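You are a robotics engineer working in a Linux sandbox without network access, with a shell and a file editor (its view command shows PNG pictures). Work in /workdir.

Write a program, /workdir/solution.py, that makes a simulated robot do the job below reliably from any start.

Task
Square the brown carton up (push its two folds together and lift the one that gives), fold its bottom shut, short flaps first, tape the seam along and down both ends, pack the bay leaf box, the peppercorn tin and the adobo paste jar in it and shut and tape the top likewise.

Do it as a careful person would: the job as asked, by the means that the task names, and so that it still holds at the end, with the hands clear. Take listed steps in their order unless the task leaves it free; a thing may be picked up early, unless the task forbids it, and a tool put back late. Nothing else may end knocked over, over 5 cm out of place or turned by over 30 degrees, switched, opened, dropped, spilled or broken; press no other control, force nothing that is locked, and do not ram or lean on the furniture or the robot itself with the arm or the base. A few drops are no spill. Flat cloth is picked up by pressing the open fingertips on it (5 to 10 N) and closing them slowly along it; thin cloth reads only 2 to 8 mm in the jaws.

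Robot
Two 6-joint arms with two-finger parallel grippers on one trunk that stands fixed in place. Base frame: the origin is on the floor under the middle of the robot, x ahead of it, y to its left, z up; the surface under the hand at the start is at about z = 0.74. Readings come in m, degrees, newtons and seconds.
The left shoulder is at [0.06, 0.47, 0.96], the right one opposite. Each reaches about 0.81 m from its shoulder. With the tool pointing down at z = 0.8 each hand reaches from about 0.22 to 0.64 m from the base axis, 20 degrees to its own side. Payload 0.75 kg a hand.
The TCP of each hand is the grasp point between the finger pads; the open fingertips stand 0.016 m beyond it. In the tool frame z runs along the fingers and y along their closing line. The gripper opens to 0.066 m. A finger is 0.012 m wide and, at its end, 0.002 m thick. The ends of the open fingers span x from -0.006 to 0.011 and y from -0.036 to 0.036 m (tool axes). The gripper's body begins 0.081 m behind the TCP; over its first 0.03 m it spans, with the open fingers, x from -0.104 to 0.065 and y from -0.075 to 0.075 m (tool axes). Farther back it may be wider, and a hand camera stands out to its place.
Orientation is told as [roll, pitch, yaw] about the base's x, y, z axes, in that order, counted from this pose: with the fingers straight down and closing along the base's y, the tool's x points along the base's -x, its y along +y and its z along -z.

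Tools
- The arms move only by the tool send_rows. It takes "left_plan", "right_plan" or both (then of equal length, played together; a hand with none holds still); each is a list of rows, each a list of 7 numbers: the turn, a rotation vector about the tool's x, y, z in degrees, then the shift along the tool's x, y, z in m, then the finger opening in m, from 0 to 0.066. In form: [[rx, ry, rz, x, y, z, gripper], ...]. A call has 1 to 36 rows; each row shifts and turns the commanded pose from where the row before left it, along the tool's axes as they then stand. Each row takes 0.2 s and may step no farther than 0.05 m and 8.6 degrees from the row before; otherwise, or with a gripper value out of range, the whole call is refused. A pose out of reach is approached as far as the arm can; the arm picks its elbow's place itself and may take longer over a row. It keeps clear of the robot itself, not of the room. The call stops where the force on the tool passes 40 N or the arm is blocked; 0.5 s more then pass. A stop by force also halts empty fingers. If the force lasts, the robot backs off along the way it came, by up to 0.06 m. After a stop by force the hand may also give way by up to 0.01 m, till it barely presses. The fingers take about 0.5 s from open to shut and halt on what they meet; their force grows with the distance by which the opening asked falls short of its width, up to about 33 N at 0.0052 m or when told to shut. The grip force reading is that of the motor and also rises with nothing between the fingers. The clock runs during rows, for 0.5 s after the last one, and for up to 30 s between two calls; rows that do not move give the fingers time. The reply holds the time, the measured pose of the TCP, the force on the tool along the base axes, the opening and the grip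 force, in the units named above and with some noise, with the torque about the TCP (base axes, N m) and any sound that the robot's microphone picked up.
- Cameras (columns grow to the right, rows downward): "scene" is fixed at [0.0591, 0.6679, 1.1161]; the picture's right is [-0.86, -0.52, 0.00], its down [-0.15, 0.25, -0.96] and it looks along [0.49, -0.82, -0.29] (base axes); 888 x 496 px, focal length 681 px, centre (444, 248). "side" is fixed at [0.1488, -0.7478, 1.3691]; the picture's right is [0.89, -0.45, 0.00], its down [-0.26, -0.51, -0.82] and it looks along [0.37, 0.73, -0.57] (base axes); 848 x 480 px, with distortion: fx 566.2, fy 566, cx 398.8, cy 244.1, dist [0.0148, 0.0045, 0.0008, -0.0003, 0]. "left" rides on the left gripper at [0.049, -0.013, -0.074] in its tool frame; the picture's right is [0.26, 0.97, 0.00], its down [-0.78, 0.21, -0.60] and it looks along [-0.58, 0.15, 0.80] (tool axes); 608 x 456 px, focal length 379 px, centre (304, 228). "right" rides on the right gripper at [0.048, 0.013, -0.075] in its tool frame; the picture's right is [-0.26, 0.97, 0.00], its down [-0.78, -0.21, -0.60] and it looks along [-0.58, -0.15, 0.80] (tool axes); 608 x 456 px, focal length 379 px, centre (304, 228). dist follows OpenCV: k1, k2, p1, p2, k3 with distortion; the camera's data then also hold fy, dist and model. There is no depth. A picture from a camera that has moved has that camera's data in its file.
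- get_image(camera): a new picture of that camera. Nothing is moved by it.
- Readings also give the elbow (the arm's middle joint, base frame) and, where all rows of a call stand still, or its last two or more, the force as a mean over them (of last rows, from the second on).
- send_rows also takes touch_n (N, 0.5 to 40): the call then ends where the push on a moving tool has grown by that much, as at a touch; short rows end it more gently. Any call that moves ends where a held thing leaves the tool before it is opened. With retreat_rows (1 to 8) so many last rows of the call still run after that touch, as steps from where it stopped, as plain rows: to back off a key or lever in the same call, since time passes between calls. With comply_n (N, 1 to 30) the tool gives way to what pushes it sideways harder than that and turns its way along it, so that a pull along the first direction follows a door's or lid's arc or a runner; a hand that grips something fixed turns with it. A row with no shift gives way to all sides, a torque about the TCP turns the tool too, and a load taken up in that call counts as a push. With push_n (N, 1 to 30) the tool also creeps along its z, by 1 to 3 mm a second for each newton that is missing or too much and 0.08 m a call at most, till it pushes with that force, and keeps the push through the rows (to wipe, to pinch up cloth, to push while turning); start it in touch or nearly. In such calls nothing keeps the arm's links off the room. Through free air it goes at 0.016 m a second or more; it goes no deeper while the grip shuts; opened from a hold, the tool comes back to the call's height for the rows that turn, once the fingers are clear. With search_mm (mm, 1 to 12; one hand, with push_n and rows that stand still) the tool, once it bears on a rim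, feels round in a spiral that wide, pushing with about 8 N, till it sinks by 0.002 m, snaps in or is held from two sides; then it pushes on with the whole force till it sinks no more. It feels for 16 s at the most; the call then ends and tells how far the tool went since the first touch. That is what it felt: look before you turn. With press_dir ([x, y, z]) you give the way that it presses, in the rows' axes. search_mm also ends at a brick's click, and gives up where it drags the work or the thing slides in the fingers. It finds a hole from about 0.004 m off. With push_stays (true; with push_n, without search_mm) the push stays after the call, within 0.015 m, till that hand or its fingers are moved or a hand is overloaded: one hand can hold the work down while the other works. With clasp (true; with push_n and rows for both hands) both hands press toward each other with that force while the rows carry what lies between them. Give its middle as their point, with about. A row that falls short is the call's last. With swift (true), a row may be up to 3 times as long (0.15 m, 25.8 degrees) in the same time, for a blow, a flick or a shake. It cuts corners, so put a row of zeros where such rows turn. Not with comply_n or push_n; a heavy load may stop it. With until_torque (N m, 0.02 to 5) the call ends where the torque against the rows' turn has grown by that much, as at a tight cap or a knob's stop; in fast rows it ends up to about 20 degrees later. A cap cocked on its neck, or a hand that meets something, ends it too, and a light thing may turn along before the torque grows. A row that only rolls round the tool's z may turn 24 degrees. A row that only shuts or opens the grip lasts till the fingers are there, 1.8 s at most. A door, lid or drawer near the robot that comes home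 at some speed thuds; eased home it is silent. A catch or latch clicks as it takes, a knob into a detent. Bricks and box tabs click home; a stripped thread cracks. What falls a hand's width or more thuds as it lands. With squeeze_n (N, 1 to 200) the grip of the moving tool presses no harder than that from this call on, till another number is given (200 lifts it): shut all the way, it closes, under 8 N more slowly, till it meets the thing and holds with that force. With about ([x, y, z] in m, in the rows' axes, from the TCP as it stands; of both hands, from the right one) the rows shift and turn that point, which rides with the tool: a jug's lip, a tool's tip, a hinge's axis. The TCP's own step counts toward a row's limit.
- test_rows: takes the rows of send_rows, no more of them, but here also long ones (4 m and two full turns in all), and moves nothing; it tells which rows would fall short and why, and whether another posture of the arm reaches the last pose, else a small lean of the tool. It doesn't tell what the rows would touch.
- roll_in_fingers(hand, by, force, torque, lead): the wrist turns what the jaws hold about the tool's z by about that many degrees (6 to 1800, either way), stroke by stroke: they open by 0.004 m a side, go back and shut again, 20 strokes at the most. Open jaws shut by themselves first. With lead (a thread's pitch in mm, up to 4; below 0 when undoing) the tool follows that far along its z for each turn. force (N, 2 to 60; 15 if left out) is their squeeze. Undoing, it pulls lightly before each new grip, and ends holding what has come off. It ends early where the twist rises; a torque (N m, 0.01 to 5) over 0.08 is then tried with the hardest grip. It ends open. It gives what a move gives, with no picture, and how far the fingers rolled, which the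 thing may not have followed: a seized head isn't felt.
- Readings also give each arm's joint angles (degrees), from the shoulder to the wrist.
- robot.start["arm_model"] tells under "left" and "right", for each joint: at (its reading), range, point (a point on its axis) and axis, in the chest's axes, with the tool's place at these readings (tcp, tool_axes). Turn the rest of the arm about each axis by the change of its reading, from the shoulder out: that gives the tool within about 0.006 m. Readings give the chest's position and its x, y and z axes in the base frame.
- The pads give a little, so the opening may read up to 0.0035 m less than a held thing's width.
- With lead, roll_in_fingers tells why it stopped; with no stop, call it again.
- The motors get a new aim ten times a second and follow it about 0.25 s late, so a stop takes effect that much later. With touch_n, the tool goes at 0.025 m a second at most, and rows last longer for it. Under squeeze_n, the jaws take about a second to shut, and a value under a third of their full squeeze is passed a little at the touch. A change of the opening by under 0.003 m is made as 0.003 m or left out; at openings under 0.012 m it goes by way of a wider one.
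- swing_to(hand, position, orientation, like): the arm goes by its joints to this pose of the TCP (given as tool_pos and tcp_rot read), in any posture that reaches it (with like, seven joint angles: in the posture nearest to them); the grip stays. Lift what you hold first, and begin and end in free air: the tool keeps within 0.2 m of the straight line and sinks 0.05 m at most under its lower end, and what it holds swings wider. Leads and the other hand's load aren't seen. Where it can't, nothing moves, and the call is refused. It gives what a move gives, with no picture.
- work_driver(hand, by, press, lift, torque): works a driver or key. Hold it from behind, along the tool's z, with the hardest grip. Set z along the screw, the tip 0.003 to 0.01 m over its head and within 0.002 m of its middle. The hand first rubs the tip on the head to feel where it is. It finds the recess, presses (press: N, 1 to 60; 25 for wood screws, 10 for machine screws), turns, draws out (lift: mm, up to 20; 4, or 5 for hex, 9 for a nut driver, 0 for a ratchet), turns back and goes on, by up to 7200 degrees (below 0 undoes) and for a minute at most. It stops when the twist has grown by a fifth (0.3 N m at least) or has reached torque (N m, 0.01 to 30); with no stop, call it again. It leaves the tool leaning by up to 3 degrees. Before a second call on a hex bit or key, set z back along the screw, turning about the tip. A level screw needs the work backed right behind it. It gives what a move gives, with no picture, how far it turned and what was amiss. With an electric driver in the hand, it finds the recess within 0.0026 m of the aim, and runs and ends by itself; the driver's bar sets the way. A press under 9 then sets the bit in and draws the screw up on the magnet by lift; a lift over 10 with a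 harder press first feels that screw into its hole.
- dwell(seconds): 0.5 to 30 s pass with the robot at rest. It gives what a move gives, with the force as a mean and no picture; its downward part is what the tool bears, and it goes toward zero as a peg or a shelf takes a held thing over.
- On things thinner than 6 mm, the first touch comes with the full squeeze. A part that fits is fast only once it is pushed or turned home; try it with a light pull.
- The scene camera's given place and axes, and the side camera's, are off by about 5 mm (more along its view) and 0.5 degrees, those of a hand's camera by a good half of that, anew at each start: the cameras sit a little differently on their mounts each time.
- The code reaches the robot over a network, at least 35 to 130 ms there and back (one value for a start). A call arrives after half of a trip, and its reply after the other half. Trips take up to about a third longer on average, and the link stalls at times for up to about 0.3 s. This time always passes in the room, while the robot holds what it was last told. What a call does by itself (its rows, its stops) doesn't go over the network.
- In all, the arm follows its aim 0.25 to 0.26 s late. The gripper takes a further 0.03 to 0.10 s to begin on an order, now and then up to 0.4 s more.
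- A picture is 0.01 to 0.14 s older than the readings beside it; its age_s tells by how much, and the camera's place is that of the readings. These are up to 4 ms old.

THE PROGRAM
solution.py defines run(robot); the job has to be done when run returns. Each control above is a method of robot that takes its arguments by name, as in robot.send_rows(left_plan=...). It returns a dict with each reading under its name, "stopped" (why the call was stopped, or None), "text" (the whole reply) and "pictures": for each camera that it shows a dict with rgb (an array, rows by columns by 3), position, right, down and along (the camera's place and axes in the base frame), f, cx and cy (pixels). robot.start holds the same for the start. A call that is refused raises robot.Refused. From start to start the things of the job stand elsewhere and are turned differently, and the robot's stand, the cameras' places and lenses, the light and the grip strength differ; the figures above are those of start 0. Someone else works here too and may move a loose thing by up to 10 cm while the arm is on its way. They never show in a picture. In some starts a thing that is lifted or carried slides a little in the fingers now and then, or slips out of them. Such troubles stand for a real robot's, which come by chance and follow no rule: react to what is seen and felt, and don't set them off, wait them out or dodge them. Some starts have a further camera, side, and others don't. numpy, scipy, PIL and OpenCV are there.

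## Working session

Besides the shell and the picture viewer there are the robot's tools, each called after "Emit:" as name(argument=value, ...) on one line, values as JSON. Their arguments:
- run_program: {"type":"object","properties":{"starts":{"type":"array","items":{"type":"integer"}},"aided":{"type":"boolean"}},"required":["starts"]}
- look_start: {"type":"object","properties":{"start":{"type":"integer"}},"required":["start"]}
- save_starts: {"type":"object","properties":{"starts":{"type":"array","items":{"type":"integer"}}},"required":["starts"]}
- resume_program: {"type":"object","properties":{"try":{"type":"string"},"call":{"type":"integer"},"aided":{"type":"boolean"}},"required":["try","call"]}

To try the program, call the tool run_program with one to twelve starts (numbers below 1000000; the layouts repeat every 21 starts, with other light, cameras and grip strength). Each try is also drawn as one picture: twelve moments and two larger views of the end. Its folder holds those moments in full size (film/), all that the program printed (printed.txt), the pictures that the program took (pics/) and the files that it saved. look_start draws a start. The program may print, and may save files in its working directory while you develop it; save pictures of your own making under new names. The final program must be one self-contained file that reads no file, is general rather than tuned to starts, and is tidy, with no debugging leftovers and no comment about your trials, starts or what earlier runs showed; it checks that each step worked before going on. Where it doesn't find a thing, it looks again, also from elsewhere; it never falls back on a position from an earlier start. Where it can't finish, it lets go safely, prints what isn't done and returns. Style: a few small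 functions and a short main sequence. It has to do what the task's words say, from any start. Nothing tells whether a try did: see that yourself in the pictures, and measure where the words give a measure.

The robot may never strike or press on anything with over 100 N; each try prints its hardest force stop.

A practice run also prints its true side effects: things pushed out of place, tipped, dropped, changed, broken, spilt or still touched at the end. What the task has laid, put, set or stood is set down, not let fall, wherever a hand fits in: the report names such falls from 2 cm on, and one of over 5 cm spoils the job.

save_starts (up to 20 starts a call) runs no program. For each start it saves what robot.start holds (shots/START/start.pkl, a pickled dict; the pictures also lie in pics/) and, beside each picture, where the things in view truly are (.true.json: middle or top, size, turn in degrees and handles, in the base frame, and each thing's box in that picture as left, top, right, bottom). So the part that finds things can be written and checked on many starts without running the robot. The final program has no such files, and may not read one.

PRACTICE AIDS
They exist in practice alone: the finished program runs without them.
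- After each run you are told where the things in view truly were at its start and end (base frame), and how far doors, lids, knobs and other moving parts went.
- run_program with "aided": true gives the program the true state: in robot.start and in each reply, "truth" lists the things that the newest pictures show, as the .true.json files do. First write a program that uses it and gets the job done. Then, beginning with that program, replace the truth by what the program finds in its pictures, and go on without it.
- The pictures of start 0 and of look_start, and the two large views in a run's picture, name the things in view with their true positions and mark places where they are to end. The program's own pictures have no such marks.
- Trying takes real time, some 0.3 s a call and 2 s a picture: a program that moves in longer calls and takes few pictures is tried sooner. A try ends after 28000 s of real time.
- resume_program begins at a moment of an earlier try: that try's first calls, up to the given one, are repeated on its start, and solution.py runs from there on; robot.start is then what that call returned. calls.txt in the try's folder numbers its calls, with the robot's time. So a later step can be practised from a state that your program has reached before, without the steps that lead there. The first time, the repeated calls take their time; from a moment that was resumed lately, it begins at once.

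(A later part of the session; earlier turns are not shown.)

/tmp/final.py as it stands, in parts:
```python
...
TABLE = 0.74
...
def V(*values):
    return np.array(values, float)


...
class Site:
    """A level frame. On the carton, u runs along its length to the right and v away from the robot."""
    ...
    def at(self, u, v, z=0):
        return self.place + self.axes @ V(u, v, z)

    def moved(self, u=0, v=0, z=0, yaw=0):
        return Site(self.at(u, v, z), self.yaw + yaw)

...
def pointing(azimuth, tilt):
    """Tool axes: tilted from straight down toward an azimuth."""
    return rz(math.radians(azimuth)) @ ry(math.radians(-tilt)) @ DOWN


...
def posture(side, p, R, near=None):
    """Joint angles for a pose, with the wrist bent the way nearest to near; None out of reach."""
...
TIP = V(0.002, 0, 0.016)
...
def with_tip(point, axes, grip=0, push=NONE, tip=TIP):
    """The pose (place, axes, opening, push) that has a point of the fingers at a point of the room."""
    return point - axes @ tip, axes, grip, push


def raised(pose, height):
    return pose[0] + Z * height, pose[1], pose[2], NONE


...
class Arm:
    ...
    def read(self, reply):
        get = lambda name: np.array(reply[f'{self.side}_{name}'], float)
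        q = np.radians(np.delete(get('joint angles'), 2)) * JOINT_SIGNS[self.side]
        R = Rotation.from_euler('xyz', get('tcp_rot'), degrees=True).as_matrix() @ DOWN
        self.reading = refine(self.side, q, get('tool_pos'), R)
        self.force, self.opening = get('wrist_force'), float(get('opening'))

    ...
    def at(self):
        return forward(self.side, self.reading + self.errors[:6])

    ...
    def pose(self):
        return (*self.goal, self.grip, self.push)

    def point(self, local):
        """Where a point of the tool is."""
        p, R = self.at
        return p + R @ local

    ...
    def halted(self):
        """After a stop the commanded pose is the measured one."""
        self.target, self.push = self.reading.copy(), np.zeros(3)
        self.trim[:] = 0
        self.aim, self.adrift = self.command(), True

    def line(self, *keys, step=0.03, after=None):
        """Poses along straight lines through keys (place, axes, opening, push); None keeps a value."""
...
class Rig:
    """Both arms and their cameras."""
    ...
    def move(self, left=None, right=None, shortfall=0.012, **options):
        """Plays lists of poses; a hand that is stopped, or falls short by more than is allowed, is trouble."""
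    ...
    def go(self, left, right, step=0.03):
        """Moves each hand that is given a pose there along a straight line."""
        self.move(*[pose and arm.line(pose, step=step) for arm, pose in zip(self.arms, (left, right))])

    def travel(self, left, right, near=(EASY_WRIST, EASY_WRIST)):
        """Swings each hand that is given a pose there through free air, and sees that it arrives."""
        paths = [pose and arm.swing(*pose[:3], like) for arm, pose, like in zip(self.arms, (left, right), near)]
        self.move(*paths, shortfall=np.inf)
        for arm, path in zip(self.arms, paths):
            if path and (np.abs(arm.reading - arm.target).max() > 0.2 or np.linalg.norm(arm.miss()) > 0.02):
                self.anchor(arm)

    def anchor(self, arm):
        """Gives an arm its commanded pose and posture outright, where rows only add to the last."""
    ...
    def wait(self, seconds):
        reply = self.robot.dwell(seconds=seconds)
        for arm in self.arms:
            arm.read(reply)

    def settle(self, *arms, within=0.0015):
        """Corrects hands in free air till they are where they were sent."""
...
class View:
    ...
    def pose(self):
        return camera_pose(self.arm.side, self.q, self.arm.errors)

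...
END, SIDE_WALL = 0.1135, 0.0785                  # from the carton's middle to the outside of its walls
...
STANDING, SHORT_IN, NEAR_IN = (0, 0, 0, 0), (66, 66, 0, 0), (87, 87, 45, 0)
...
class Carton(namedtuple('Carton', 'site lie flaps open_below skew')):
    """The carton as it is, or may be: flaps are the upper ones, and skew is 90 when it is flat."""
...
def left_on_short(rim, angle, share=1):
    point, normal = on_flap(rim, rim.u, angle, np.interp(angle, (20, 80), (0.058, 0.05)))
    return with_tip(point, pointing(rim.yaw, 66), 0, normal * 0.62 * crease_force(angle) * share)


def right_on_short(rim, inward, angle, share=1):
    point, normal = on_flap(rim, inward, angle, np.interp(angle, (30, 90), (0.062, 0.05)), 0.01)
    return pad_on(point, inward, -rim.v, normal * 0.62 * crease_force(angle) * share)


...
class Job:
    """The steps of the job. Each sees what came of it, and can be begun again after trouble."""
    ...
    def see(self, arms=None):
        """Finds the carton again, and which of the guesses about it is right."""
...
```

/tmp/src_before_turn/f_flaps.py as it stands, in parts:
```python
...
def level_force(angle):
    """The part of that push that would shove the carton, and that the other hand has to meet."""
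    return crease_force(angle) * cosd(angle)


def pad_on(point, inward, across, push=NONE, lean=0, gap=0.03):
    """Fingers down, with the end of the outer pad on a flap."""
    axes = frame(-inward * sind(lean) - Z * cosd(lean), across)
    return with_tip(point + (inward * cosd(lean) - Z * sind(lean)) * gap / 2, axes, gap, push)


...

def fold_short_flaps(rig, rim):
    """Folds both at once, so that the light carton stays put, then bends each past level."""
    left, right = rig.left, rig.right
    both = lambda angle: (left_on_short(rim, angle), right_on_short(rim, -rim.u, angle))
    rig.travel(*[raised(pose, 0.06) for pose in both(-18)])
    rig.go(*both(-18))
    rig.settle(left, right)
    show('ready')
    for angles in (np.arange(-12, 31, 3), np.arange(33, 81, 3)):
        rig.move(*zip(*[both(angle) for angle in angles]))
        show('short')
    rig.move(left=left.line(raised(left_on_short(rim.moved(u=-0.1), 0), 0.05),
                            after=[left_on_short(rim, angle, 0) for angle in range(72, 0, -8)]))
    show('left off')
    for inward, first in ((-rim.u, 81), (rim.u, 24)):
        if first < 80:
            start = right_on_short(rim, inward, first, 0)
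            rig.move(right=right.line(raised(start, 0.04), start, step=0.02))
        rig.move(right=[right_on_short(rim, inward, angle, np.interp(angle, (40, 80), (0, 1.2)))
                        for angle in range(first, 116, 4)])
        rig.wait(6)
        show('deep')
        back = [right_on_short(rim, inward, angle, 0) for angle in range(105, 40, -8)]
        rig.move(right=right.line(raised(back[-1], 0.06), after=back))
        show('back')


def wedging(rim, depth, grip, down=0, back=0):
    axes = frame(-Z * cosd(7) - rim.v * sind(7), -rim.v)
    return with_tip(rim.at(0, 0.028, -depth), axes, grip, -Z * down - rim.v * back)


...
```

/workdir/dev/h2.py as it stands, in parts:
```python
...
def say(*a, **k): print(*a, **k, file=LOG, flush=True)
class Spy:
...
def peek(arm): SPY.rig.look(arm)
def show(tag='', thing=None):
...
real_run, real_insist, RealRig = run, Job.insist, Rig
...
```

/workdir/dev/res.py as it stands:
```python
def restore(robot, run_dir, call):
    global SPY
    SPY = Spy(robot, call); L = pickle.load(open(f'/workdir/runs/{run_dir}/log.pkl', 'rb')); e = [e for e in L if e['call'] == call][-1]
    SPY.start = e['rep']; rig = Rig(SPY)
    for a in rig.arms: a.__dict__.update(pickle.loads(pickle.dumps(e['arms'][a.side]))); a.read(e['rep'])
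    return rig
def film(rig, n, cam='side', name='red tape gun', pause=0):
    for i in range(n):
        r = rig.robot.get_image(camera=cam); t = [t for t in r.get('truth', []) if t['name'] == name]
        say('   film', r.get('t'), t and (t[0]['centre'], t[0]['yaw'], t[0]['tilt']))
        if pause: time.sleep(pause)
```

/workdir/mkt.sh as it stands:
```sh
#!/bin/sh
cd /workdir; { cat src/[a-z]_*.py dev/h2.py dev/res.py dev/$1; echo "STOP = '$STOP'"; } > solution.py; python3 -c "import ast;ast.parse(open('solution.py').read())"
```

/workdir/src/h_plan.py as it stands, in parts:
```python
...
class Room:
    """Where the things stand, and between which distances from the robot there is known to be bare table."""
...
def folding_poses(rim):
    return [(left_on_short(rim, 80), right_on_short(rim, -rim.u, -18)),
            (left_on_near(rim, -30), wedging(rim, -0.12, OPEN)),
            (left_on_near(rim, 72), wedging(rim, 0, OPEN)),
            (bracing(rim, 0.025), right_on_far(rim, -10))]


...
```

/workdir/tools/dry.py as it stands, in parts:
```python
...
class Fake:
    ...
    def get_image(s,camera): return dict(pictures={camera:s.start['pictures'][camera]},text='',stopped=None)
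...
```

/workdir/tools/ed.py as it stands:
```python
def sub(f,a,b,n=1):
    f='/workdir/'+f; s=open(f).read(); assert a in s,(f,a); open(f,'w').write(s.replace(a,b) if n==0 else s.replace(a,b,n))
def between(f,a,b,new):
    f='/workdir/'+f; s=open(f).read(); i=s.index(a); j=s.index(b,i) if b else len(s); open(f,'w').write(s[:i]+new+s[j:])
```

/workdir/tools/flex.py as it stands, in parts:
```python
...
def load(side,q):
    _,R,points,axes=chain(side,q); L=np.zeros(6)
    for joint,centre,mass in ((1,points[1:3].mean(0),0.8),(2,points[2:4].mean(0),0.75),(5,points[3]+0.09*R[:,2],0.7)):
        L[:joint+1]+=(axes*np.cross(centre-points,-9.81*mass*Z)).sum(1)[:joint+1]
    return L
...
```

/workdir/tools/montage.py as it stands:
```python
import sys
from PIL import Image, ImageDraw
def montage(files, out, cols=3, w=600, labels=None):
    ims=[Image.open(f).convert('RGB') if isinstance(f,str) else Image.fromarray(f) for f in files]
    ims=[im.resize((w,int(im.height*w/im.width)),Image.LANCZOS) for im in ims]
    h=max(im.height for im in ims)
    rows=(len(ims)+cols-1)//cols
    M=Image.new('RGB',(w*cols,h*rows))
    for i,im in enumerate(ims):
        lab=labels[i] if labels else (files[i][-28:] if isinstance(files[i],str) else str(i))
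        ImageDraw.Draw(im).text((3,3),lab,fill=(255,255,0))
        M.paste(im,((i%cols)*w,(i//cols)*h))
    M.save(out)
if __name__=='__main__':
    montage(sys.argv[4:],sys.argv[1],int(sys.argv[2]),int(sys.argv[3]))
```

```bash
cd /workdir && cat > dev/t6.py <<'E'
def fresh(robot, like, call):
    global SPY
    SPY = Spy(robot, call); rig = Rig(SPY); A = pickle.load(open(f'/workdir/runs/{like}/log.pkl', 'rb'))[-1]['arms']
    for a in rig.arms:
        a.errors, a.grey = A[a.side]['errors'], A[a.side]['grey']; a.halted()
    for a in rig.arms: rig.anchor(a)
    return rig
def flaps(tag):
    T = SPY.truth; say(tag, [(n, T[n + ' top flap']['now'], T[n + ' top flap']['call']) for n in ('left', 'right', 'front', 'back')], T['left wall']['now'], T['brown carton']['centre'])
def run(robot):
    rig = fresh(robot, '091_start509', 552); job = SPY.job = Job(rig)
    job.carton = Carton(Site(V(0.429, -0.182, TABLE), -98), 'upright', STANDING, False, 0); job.guesses = [job.carton]
    try:
        rim = job.see().rim; flaps('start'); left, right = rig.arms
        both = lambda angle: (left_on_short(rim, angle), right_on_short(rim, -rim.u, angle))
        rig.travel(*[raised(pose, 0.06) for pose in both(-18)]); rig.go(*both(-18)); rig.settle(left, right); show('ready')
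        for a in range(-12, 40, 6):
            rig.move(*zip(*[both(a), both(a + 3)])); peek(left); show(f'{a + 3}'); flaps('   ')
        robot.get_image(camera='scene'); robot.get_image(camera='side')
    except Exception: say('FAILED', traceback.format_exc()[-900:])
E
./mkt.sh t6.py
```

```text
(no output)
```

Emit:
resume_program(try="090_start509", call=552, aided=true)

```text
start 509: the program ran to its end; ended at 1035 s after 28 calls; force stops 0; side effects: parcel left top is still touched; parcel right top is still touched; picture: runs/092_start509/film.png
truly, at the start (base frame, m): brown carton middle [0.338, -0.145, 0.742], turned -60.0 degrees; bay leaf box middle [0.334, 0.192, 0.762], turned 59.0 degrees; brown carton inside top [0.3, -0.167, 0.818], turned -60.0 degrees; peppercorn tin middle [0.399, 0.146, 0.764], turned 55.0 degrees; adobo paste jar middle [0.465, 0.1, 0.764], turned 55.0 degrees; pink tray middle [0.399, 0.146, 0.747], turned 55.0 degrees; brown carton left wall middle [0.321, -0.115, 0.748], turned to 2.0 degrees (shut 90.0, open 0.0); brown carton back wall middle [0.412, -0.276, 0.751], turned to 178.0 degrees (shut 90.0, open 0.0); brown carton front top flap middle [0.416, -0.101, 0.742], turned to 0.0 degrees (shut 90.0, open 0.0); brown carton left top flap middle [0.395, -0.073, 0.748], turned to 0.0 degrees (shut 90.0, open 0.0); brown carton front bottom flap middle [0.261, -0.189, 0.742], turned to 0.0 degrees (shut 90.0, open 0.0); brown carton back top flap middle [0.49, -0.232, 0.751], turned to 0.0 degrees (shut 90.0, open 0.0); brown carton left bottom flap middle [0.247, -0.157, 0.748], turned to 0.0 degrees (shut 90.0, open 0.0); brown carton back bottom flap middle [0.335, -0.319, 0.751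], turned to 0.0 degrees (shut 90.0, open 0.0); brown carton right top flap middle [0.504, -0.264, 0.744], turned to -0.0 degrees (shut 90.0, open 0.0); leaflet middle [0.698, -0.266, 0.873], turned -88.0 degrees
truly, at the end (base frame, m): brown carton middle [0.351, -0.172, 0.792], turned 82.0 degrees; bay leaf box middle [0.463, -0.14, 0.765], turned -8.0 degrees; brown carton inside top [0.427, -0.182, 0.748], turned 82.0 degrees; peppercorn tin middle [0.469, -0.23, 0.768], turned 47.0 degrees; adobo paste jar middle [0.381, -0.219, 0.768], turned -132.0 degrees; brown carton right top flap middle [0.439, -0.095, 0.868], turned to 40.0 degrees (shut 90.0, open 0.0); brown carton left top flap middle [0.415, -0.269, 0.869], turned to 38.5 degrees (shut 90.0, open 0.0); brown carton back top flap middle [0.503, -0.192, 0.881], turned to 0.0 degrees (shut 90.0, open 0.0); brown carton right wall middle [0.442, -0.071, 0.792], turned to 89.6 degrees (shut 90.0, open 0.0); brown carton front top flap middle [0.352, -0.172, 0.881], turned to 1.0 degrees (shut 90.0, open 0.0); brown carton left wall middle [0.412, -0.292, 0.792], turned to 89.6 degrees (shut 90.0, open 0.0); brown carton back wall middle [0.503, -0.192, 0.792], turned to 90.4 degrees (shut 90.0, open 0.0); brown carton right bottom flap middle [0.437, -0.109, 0.746], turned to 89.8 degrees (shut 90.0, open 0.0); brown carton left bottom flap middle [0.417, -0.255, 0.746], turned to 89.8 degrees (shut 90.0, open 0.0); brown carton back bottom flap middle [0.465, -0.186, 0.742], turned to 90.1 degrees (shut 90.0, open 0.0); brown carton front bottom flap middle [0.389, -0.177, 0.742], turned to 90.1 degrees (shut 90.0, open 0.0)
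truly, parts that move: brown carton left wall turns from 90 (shut) to 0 (open) degrees: 2 at the start, 2 to 135 on the way, 89.6 at the end; brown carton back wall turns from 90 (shut) to 0 (open) degrees: 178 at the start, 45 to 178 on the way, 90.4 at the end; brown carton front top flap turns from 90 (shut) to 0 (open) degrees: 0 at the start, -2 to 1.8 on the way, 1 at the end; brown carton left top flap turns from 90 (shut) to 0 (open) degrees: 0 at the start, 0 to 38.5 on the way, 38.5 at the end; brown carton front bottom flap turns from 90 (shut) to 0 (open) degrees: 0 at the start, 0 to 90.3 on the way, 90.1 at the end; brown carton back top flap turns from 90 (shut) to 0 (open) degrees: 0 at the start, -0.7 to 8.5 on the way, 0 at the end; brown carton left bottom flap turns from 90 (shut) to 0 (open) degrees: 0 at the start, 0 to 119.6 on the way, 89.8 at the end; brown carton back bottom flap turns from 90 (shut) to 0 (open) degrees: 0 at the start, 0 to 90.3 on the way, 90.1 at the end
```

```bash
cd /workdir && cut -c1-200 runs/092_start509/log.txt; grep -n 'LAY\|call' runs/091_start509/log.txt | head
```

```text
      saw carton [ 0.43  -0.182] -97.6 err [3 0] 0.1   w 89.6 | upr/-98/0.0/5/5/0/4 0.84 58.5k
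start [('left', 0.3, 557), ('right', -0.0, 557), ('front', 1.0, 557), ('back', 0.0, 557)] 89.6 [0.351, -0.172, 0.792]
[560] ready t=1024 l:e-0/1/-1 F14/-10/-6 o1 r:e-0/-0/-0 F12/6/-0 o30 w 89.6 b 90/90/90/90 t 0/-0/1/0 351/-172/792 82/90
[562] -9 t=1025 l:e-0/0/3 F-11/8/2 o1 r:e-1/-0/1 F-8/-5/-0 o30 w 89.6 b 90/90/90/90 t 0/-0/1/0 351/-172/792 82/90
    [('left', 0.3, 562), ('right', -0.0, 562), ('front', 1.0, 562), ('back', 0.0, 562)] 89.6 [0.351, -0.172, 0.792]
[564] -3 t=1026 l:e-1/1/-1 F-12/10/2 o1 r:e-2/0/-1 F-10/-5/-0 o30 w 89.6 b 90/90/90/90 t 0/-0/1/0 351/-172/792 82/90
    [('left', 0.3, 564), ('right', -0.0, 564), ('front', 1.0, 564), ('back', 0.0, 564)] 89.6 [0.351, -0.172, 0.792]
[566] 3 t=1027 l:e1/2/-2 F-11/11/3 o1 r:e-3/1/-0 F-7/-6/-0 o30 w 89.6 b 90/90/90/90 t 2/4/1/0 351/-172/792 82/90
    [('left', 2.2, 566), ('right', 4.2, 566), ('front', 1.0, 566), ('back', 0.0, 566)] 89.6 [0.351, -0.172, 0.792]
[568] 9 t=1029 l:e1/2/-1 F-10/12/2 o1 r:e-3/1/-0 F-10/-8/-1 o30 w 89.6 b 90/90/90/90 t 8/9/1/0 351/-172/792 82/90
    [('left', 8.0, 568), ('right', 9.3, 568), ('front', 1.0, 568), ('back', 0.0, 568)] 89.6 [0.351, -0.172, 0.792]
[570] 15 t=1030 l:e0/2/-2 F-10/14/4 o1 r:e-3/1/-0 F-10/-10/1 o31 w 89.6 b 90/90/90/90 t 14/15/1/0 351/-172/792 82/90
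    [('left', 13.8, 570), ('right', 15.2, 570), ('front', 1.0, 570), ('back', 0.0, 570)] 89.6 [0.351, -0.172, 0.792]
[572] 21 t=1031 l:e-0/2/-2 F-10/14/3 o1 r:e-3/1/-0 F-9/-10/2 o31 w 89.6 b 90/90/90/90 t 19/21/1/0 351/-172/792 82/90
    [('left', 19.3, 572), ('right', 21.1, 572), ('front', 1.0, 572), ('back', 0.0, 572)] 89.6 [0.351, -0.172, 0.792]
[574] 27 t=1032 l:e1/2/-3 F-11/14/5 o1 r:e-3/1/-0 F-8/-9/2 o30 w 89.6 b 90/90/90/90 t 25/27/1/0 351/-172/792 82/90
    [('left', 24.9, 574), ('right', 27.2, 574), ('front', 1.0, 574), ('back', 0.0, 574)] 89.6 [0.351, -0.172, 0.792]
[576] 33 t=1033 l:e1/1/-3 F-1/6/4 o1 r:e-3/1/0 F-7/-7/2 o30 w 89.6 b 90/90/90/90 t 32/35/1/0 351/-172/792 82/90
    [('left', 31.5, 576), ('right', 34.7, 576), ('front', 1.0, 576), ('back', 0.0, 576)] 89.6 [0.351, -0.172, 0.792]
[578] 39 t=1034 l:e1/2/-1 F-10/13/7 o1 r:e-2/2/-0 F-8/-6/4 o30 w 89.6 b 90/90/90/90 t 38/40/1/0 351/-172/792 82/90
    [('left', 38.5, 578), ('right', 39.9, 578), ('front', 1.0, 578), ('back', 0.0, 578)] 89.6 [0.351, -0.172, 0.792]
38:    MOVED brown carton [0.338, -0.145, 0.742] [0.376, -0.12, 0.742] -60.0 -90.0 0 calls 82 83
136:    call 261 heard: rip
139:    call 263 heard: rip
141:    call 266 heard: rip
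143:    call 267 heard: rip, rip, rip
145:    call 268 heard: snap
163:    call 311 left hand out of reach, approached as far as the arm can: row 15 (row 15: the arm can't take that pose from this posture; short by 0.012 m and 3.0 degrees)
185:    call 349 heard: rip
187:    call 350 heard: rip
189:    call 354 heard: rip
```

```bash
cd /workdir && cat > dev/t7.py <<'E'
def run(robot):
    global SPY
    SPY = Spy(robot, 0); rig = Rig(SPY); A = pickle.load(open(f'/workdir/runs/091_start509/log.pkl', 'rb'))[-1]['arms']
    for a in rig.arms: a.errors, a.grey = A[a.side]['errors'], A[a.side]['grey']
    say('\n'.join(l for l in robot.start['text'].split('\n') if not l.startswith('truth'))[:1500])
    rim = Carton(Site(V(0.4293, -0.1821, TABLE), -97.8), 'upright', STANDING, False, 0).rim
    for a in rig.arms: say(a.side, np.degrees(a.reading), a.point(TIP), a.at[0])
    for ang in (-18, 30, 78): say(ang, left_on_short(rim, ang)[0], right_on_short(rim, -rim.u, ang)[0], np.degrees(posture('left', *left_on_short(rim, ang)[:2])))
    for c in ('left', 'right', 'scene', 'side'): SPY.get_image(camera=c)
    show('now')
E
./mkt.sh t7.py
```

```text
(no output)
```

Emit:
resume_program(try="090_start509", call=560, aided=true)

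```text
start 509: the program ran to its end; ended at 1028 s after 4 calls; force stops 0; side effects: parcel right top is still touched; picture: runs/093_start509/film.png
truly, at the start (base frame, m): brown carton middle [0.338, -0.145, 0.742], turned -60.0 degrees; bay leaf box middle [0.334, 0.192, 0.762], turned 59.0 degrees; brown carton inside top [0.3, -0.167, 0.818], turned -60.0 degrees; peppercorn tin middle [0.399, 0.146, 0.764], turned 55.0 degrees; adobo paste jar middle [0.465, 0.1, 0.764], turned 55.0 degrees; pink tray middle [0.399, 0.146, 0.747], turned 55.0 degrees; brown carton left wall middle [0.321, -0.115, 0.748], turned to 2.0 degrees (shut 90.0, open 0.0); brown carton back wall middle [0.412, -0.276, 0.751], turned to 178.0 degrees (shut 90.0, open 0.0); brown carton front top flap middle [0.416, -0.101, 0.742], turned to 0.0 degrees (shut 90.0, open 0.0); brown carton left top flap middle [0.395, -0.073, 0.748], turned to 0.0 degrees (shut 90.0, open 0.0); brown carton front bottom flap middle [0.261, -0.189, 0.742], turned to 0.0 degrees (shut 90.0, open 0.0); brown carton back top flap middle [0.49, -0.232, 0.751], turned to 0.0 degrees (shut 90.0, open 0.0); brown carton left bottom flap middle [0.247, -0.157, 0.748], turned to 0.0 degrees (shut 90.0, open 0.0); brown carton back bottom flap middle [0.335, -0.319, 0.751], turned to 0.0 degrees (shut 90.0, open 0.0); brown carton right top flap middle [0.504, -0.264, 0.744], turned to -0.0 degrees (shut 90.0, open 0.0); leaflet middle [0.698, -0.266, 0.873], turned -88.0 degrees
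truly, at the end (base frame, m): brown carton middle [0.35, -0.209, 0.792], turned 80.0 degrees; bay leaf box middle [0.457, -0.203, 0.764], turned -6.0 degrees; brown carton inside top [0.425, -0.223, 0.748], turned 80.0 degrees; peppercorn tin middle [0.458, -0.313, 0.768], turned 44.0 degrees; adobo paste jar middle [0.371, -0.297, 0.768], turned -132.0 degrees; brown carton right top flap middle [0.446, -0.113, 0.877], turned to 1.2 degrees (shut 90.0, open 0.0); brown carton left top flap middle [0.409, -0.315, 0.873], turned to 28.3 degrees (shut 90.0, open 0.0); brown carton back top flap middle [0.501, -0.236, 0.881], turned to 0.0 degrees (shut 90.0, open 0.0); brown carton front top flap middle [0.351, -0.209, 0.881], turned to 1.0 degrees (shut 90.0, open 0.0); brown carton right wall middle [0.446, -0.112, 0.792], turned to 89.7 degrees (shut 90.0, open 0.0); brown carton back wall middle [0.501, -0.236, 0.792], turned to 90.3 degrees (shut 90.0, open 0.0); brown carton left wall middle [0.406, -0.332, 0.792], turned to 89.7 degrees (shut 90.0, open 0.0); brown carton right bottom flap middle [0.439, -0.15, 0.746], turned to 89.8 degrees (shut 90.0, open 0.0); brown carton left bottom flap middle [0.412, -0.295, 0.746], turned to 89.8 degrees (shut 90.0, open 0.0); brown carton back bottom flap middle [0.464, -0.229, 0.742], turned to 90.1 degrees (shut 90.0, open 0.0); brown carton front bottom flap middle [0.388, -0.216, 0.742], turned to 90.1 degrees (shut 90.0, open 0.0)
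truly, parts that move: brown carton left wall turns from 90 (shut) to 0 (open) degrees: 2 at the start, 2 to 89.7 on the way, 89.7 at the end; brown carton back wall turns from 90 (shut) to 0 (open) degrees: 178 at the start, 90.3 to 178 on the way, 90.3 at the end; brown carton front top flap turns from 90 (shut) to 0 (open) degrees: 0 at the start, 0 to 1 on the way, 1 at the end; brown carton left top flap turns from 90 (shut) to 0 (open) degrees: 0 at the start, 0 to 29.9 on the way, 28.3 at the end; brown carton front bottom flap turns from 90 (shut) to 0 (open) degrees: 0 at the start, 0 to 90.1 on the way, 90.1 at the end; brown carton back top flap turns from 90 (shut) to 0 (open) degrees: 0 at the start, 0 to 0 on the way, 0 at the end; brown carton left bottom flap turns from 90 (shut) to 0 (open) degrees: 0 at the start, 0 to 89.8 on the way, 89.8 at the end; brown carton back bottom flap turns from 90 (shut) to 0 (open) degrees: 0 at the start, 0 to 90.2 on the way, 90.1 at the end
```

```bash
cd /workdir && cut -c1-200 runs/093_start509/log.txt; ls runs/093_start509/pics | tail -12; python3 tools/montage.py view/m.png 2 800 $(ls runs/093_start509/pics/*.png | tail -4)
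```

```text
t: 1027.1
left_tool_pos: [0.4312, -0.0923, 0.8946]
left_tcp_rot: [-4.4, -65.7, -94.0]
left_wrist_force: [-11.1, 12.6, 3.1]
left_moment: [-0.09, 0.19, -0.24]
left_opening: 0.0008
left_gripper_force: 0.1
left_joint angles: [43.7, 53.2, 0.0, 59.4, 76.6, 50.3, -98.1]
left_elbow: [0.2589, 0.2789, 1.0919]
right_tool_pos: [0.4257, -0.2416, 0.9096]
right_tcp_rot: [-3.0, -1.8, -4.7]
right_wrist_force: [-8.2, -5.6, 0.9]
right_moment: [-0.05, 0.09, 0.02]
right_opening: 0.03
right_gripper_force: 0.0
right_joint angles: [33.6, 19.3, 0.0, 93.1, -3.7, 68.1, 39.7]
right_elbow: [0.1889, -0.384, 1.2231]
left joints allow a turn about the tool's z of: [70.0, -270.0]
right joints allow a turn about the tool's z of: [130.0, -210.0]
chest position: [-0.0002, -0.0001, 0.9601]
chest axes: [[1.0, 0.0, 0.0], [0.0, 1.0, 0.0], [0.0, 0.0, 1.0]]
left [-43.767  53.094  59.577 -76.656  50.205  98.109] [ 0.428 -0.105  0.884] [ 0.43  -0.091  0.893]
right [33.593 19.203 93.263 -3.74  68.027 39.754] [ 0.421 -0.24   0.894] [ 0.424 -0.24   0.91 ]
-18 [ 0.449 -0.039  0.904] [ 0.425 -0.3    0.916] [-38.415  46.981  69.848 -78.989  53.221 106.499]
30 [ 0.443 -0.085  0.9  ] [ 0.432 -0.25   0.912] [-42.558  52.75   59.354 -76.452  50.536  99.614]
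78 [ 0.44  -0.107  0.862] [ 0.435 -0.228  0.87 ] [-44.401  59.74   53.025 -77.374  48.727  99.951]
[4] now t=1027 l:e0/0/0 F-11/13/3 o1 r:e0/0/0 F-8/-6/1 o30 w 89.7 b 90/90/90/90 t 28/1/1/0 350/-209/792 80/90
618_left.json
618_left.png
619_right.json
619_right.png
620_scene.json
620_scene.png
621_side.json
621_side.png
```

View /workdir/view/m.png

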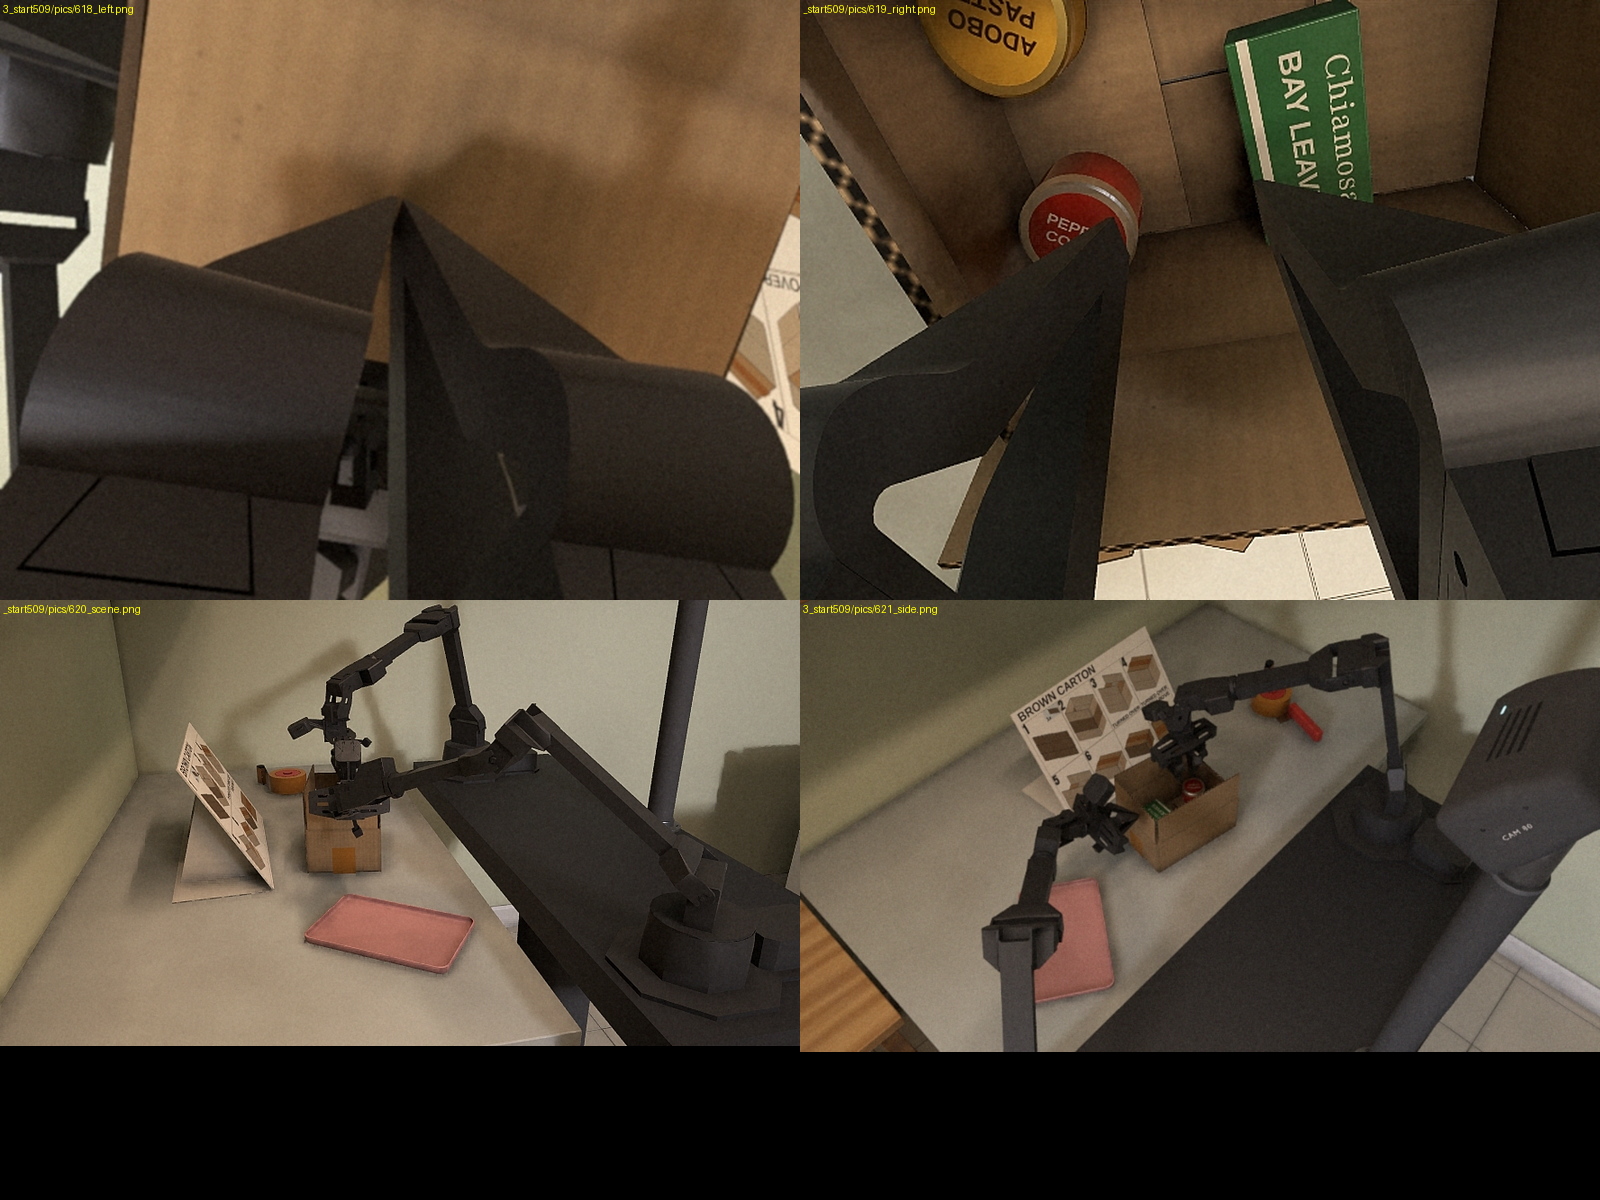

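```bash
cd /workdir && cp -r src old/src_v1 && cat tools/ed.py && sed -n 1,36p src/f_flaps.py && cat dry | head -20
```

```text
def sub(f,a,b,n=1):
    f='/workdir/'+f; s=open(f).read(); assert a in s,(f,a); open(f,'w').write(s.replace(a,b) if n==0 else s.replace(a,b,n))
def between(f,a,b,new):
    f='/workdir/'+f; s=open(f).read(); i=s.index(a); j=s.index(b,i) if b else len(s); open(f,'w').write(s[:i]+new+s[j:])
# ---------------------------------------------------------------- folding the flaps

def on_flap(rim, inward, angle, radius, along=0):
    """A point on the outer face of the flap that folds toward inward, and the way a push folds it."""
    is_short = abs(inward @ rim.u) > 0.5
    hinge = rim.at(0, along, -0.0037) - inward * 0.111 if is_short else rim.at(along, 0) - inward * 0.076
    normal = inward * cosd(angle) - Z * sind(angle)
    return hinge + (inward * sind(angle) + Z * cosd(angle)) * radius - normal * 0.002, normal


def crease_force(angle):
    """The push near its edge that a new long flap takes; a short one takes two thirds of it."""
    return np.interp(angle, (0, 15, 25, 36, 52), (0, 8, 8, 6.5, 5))


def level_force(angle):
    """The part of that push that would shove the carton, and that the other hand has to meet."""
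    return crease_force(angle) * cosd(angle)


def pad_on(point, inward, across, push=NONE, lean=0, gap=0.03):
    """Fingers down, with the end of the outer pad on a flap."""
    axes = frame(-inward * sind(lean) - Z * cosd(lean), across)
    return with_tip(point + (inward * cosd(lean) - Z * sind(lean)) * gap / 2, axes, gap, push)


def left_on_short(rim, angle, share=1):
    point, normal = on_flap(rim, rim.u, angle, np.interp(angle, (20, 80), (0.058, 0.05)))
    return with_tip(point, pointing(rim.yaw, 66), 0, normal * 0.62 * crease_force(angle) * share)


def right_on_short(rim, inward, angle, share=1):
    point, normal = on_flap(rim, inward, angle, np.interp(angle, (30, 90), (0.062, 0.05)), 0.01)
    return pad_on(point, inward, -rim.v, normal * 0.62 * crease_force(angle) * share)


#!/bin/sh
cd /workdir; python3 tools/dry2.py "range(0,21,2)" $1 > /tmp/d0.txt 2>&1 & python3 tools/dry2.py "range(1,21,2)" $1 > /tmp/d1.txt 2>&1; wait; cat /tmp/d0.txt /tmp/d1.txt | cut -c1-3000
```

```bash
cd /workdir && python3 - <<'E'
exec(open('tools/ed.py').read())
between('src/f_flaps.py','def fold_short_flaps','def wedging','''def creasing(rim, inward, angle, gap=0):
    """One hand on the short flap that folds toward inward; the other meets its push on the opposite wall."""
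    share = gap == 0
    wall, push = rim.at(0, 0, -0.012) + inward * (END + gap), -inward * 0.62 * level_force(angle) * share
    if inward @ rim.u > 0:
        return left_on_short(rim, angle, share), pad_on(wall, -inward, -rim.v, push, -40, 0)
    return with_tip(wall, pointing(rim.yaw, 66), 0, push), right_on_short(rim, inward, angle, share)


def fold_short_flaps(rig, rim):
    """Creases each while the light carton is braced, then bends each past level."""
    clear = lambda poses: [raised(pose, rim.place[2] + 0.125 - pose[0][2]) for pose in poses]
    for inward in (rim.u, -rim.u):
        before, after = creasing(rim, inward, -18, 0.018), creasing(rim, inward, 48, 0.018)
        rig.travel(*clear(before))
        rig.go(*before)
        rig.settle(*rig.arms)
        show('ready')
        rig.go(*creasing(rim, inward, -3), 0.005)
        for angles in (range(0, 31, 3), range(33, 81, 3)):
            rig.move(*zip(*[creasing(rim, inward, angle) for angle in angles]))
            show('short')
        rig.go(*after, 0.01)
        rig.go(*clear(after))
        show('creased')
    rig.go(raised(left_on_short(rim.moved(u=-0.1), 0), 0.05), None)
    for inward in (-rim.u, rim.u):
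        down = [right_on_short(rim, inward, angle, np.interp(angle, (40, 80), (0, 1.2))) for angle in range(24, 116, 4)]
        back = [right_on_short(rim, inward, angle, 0) for angle in range(105, 40, -8)]
        rig.move(right=rig.right.line(raised(down[0], 0.04), down[0], step=0.02) + down)
        rig.wait(6)
        show('deep')
        rig.move(right=rig.right.line(raised(back[-1], 0.06), after=back))
        show('back')


''')
sub('src/h_plan.py','''    return [(left_on_short(rim, 80), right_on_short(rim, -rim.u, -18)),
''','''    return [creasing(rim, rim.u, 80, 0.018), creasing(rim, -rim.u, -18, 0.018),
''')
E
cat > dev/t6.py <<'E'
def fresh(robot, like, call):
    global SPY
    SPY = Spy(robot, call); rig = Rig(SPY); A = pickle.load(open(f'/workdir/runs/{like}/log.pkl', 'rb'))[-1]['arms']
    for a in rig.arms:
        a.errors, a.grey = A[a.side]['errors'], A[a.side]['grey']; a.halted()
    for a in rig.arms: rig.anchor(a)
    return rig
def run(robot):
    rig = fresh(robot, '091_start509', 570); job = SPY.job = Job(rig)
    job.carton = Carton(Site(V(0.425, -0.232, TABLE), -99), 'upright', STANDING, False, 0); job.guesses = [job.carton]
    job.room = Room(0.2, 0.58)
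    try:
        job.see(); real_insist(job, job.shut)
    except Exception: say('FAILED', traceback.format_exc()[-900:])
E
./mkt.sh t6.py; (./dry > /tmp/dry.txt 2>&1 &)
```

```text
(no output)
```

Emit:
resume_program(try="090_start509", call=570, aided=true)

```text
start 509: the program ran to its end; ended at 1250 s after 105 calls; force stops 1, the hardest at 45 N; side effects: parcel back top is still touched; parcel front top is still touched; picture: runs/094_start509/film.png
truly, at the start (base frame, m): brown carton middle [0.338, -0.145, 0.742], turned -60.0 degrees; bay leaf box middle [0.334, 0.192, 0.762], turned 59.0 degrees; brown carton inside top [0.3, -0.167, 0.818], turned -60.0 degrees; peppercorn tin middle [0.399, 0.146, 0.764], turned 55.0 degrees; adobo paste jar middle [0.465, 0.1, 0.764], turned 55.0 degrees; pink tray middle [0.399, 0.146, 0.747], turned 55.0 degrees; brown carton left wall middle [0.321, -0.115, 0.748], turned to 2.0 degrees (shut 90.0, open 0.0); brown carton back wall middle [0.412, -0.276, 0.751], turned to 178.0 degrees (shut 90.0, open 0.0); brown carton front top flap middle [0.416, -0.101, 0.742], turned to 0.0 degrees (shut 90.0, open 0.0); brown carton left top flap middle [0.395, -0.073, 0.748], turned to 0.0 degrees (shut 90.0, open 0.0); brown carton front bottom flap middle [0.261, -0.189, 0.742], turned to 0.0 degrees (shut 90.0, open 0.0); brown carton back top flap middle [0.49, -0.232, 0.751], turned to 0.0 degrees (shut 90.0, open 0.0); brown carton left bottom flap middle [0.247, -0.157, 0.748], turned to 0.0 degrees (shut 90.0, open 0.0); brown carton back bottom flap middle [0.335, -0.319, 0.751], turned to 0.0 degrees (shut 90.0, open 0.0); brown carton right top flap middle [0.504, -0.264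, 0.744], turned to -0.0 degrees (shut 90.0, open 0.0); leaflet middle [0.698, -0.266, 0.873], turned -88.0 degrees
truly, at the end (base frame, m): brown carton middle [0.349, -0.183, 0.792], turned 78.0 degrees; bay leaf box middle [0.455, -0.181, 0.764], turned -8.0 degrees; peppercorn tin middle [0.453, -0.291, 0.768], turned 42.0 degrees; brown carton right top flap middle [0.44, -0.127, 0.839], turned to 90.0 degrees (shut 90.0, open 0.0); brown carton right wall middle [0.448, -0.09, 0.792], turned to 89.8 degrees (shut 90.0, open 0.0); brown carton back top flap middle [0.462, -0.207, 0.843], turned to 90.3 degrees (shut 90.0, open 0.0); brown carton front top flap middle [0.386, -0.191, 0.843], turned to 90.3 degrees (shut 90.0, open 0.0); brown carton right bottom flap middle [0.44, -0.127, 0.745], turned to 89.7 degrees (shut 90.0, open 0.0); brown carton back wall middle [0.499, -0.215, 0.792], turned to 90.2 degrees (shut 90.0, open 0.0); brown carton back bottom flap middle [0.462, -0.207, 0.742], turned to 90.0 degrees (shut 90.0, open 0.0); brown carton left top flap middle [0.408, -0.271, 0.839], turned to 90.0 degrees (shut 90.0, open 0.0); brown carton left bottom flap middle [0.408, -0.271, 0.745], turned to 89.7 degrees (shut 90.0, open 0.0); brown carton left wall middle [0.4, -0.308, 0.792], turned to 89.8 degrees (shut 90.0, open 0.0); pink tray middle [0.399, 0.146, 0.747], turned 55.0 degrees; leaflet middle [0.698, -0.266, 0.873], turned -88.0 degrees
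truly, parts that move: brown carton left wall turns from 90 (shut) to 0 (open) degrees: 2 at the start, 2 to 89.8 on the way, 89.8 at the end; brown carton back wall turns from 90 (shut) to 0 (open) degrees: 178 at the start, 90.2 to 178 on the way, 90.2 at the end; brown carton front top flap turns from 90 (shut) to 0 (open) degrees: 0 at the start, 0 to 90.3 on the way, 90.3 at the end; brown carton left top flap turns from 90 (shut) to 0 (open) degrees: 0 at the start, 0 to 110.3 on the way, 90 at the end; brown carton front bottom flap turns from 90 (shut) to 0 (open) degrees: 0 at the start, 0 to 90.1 on the way, 90 at the end; brown carton back top flap turns from 90 (shut) to 0 (open) degrees: 0 at the start, -0.1 to 90.3 on the way, 90.3 at the end; brown carton left bottom flap turns from 90 (shut) to 0 (open) degrees: 0 at the start, 0 to 89.8 on the way, 89.7 at the end; brown carton back bottom flap turns from 90 (shut) to 0 (open) degrees: 0 at the start, 0 to 90.1 on the way, 90 at the end
```

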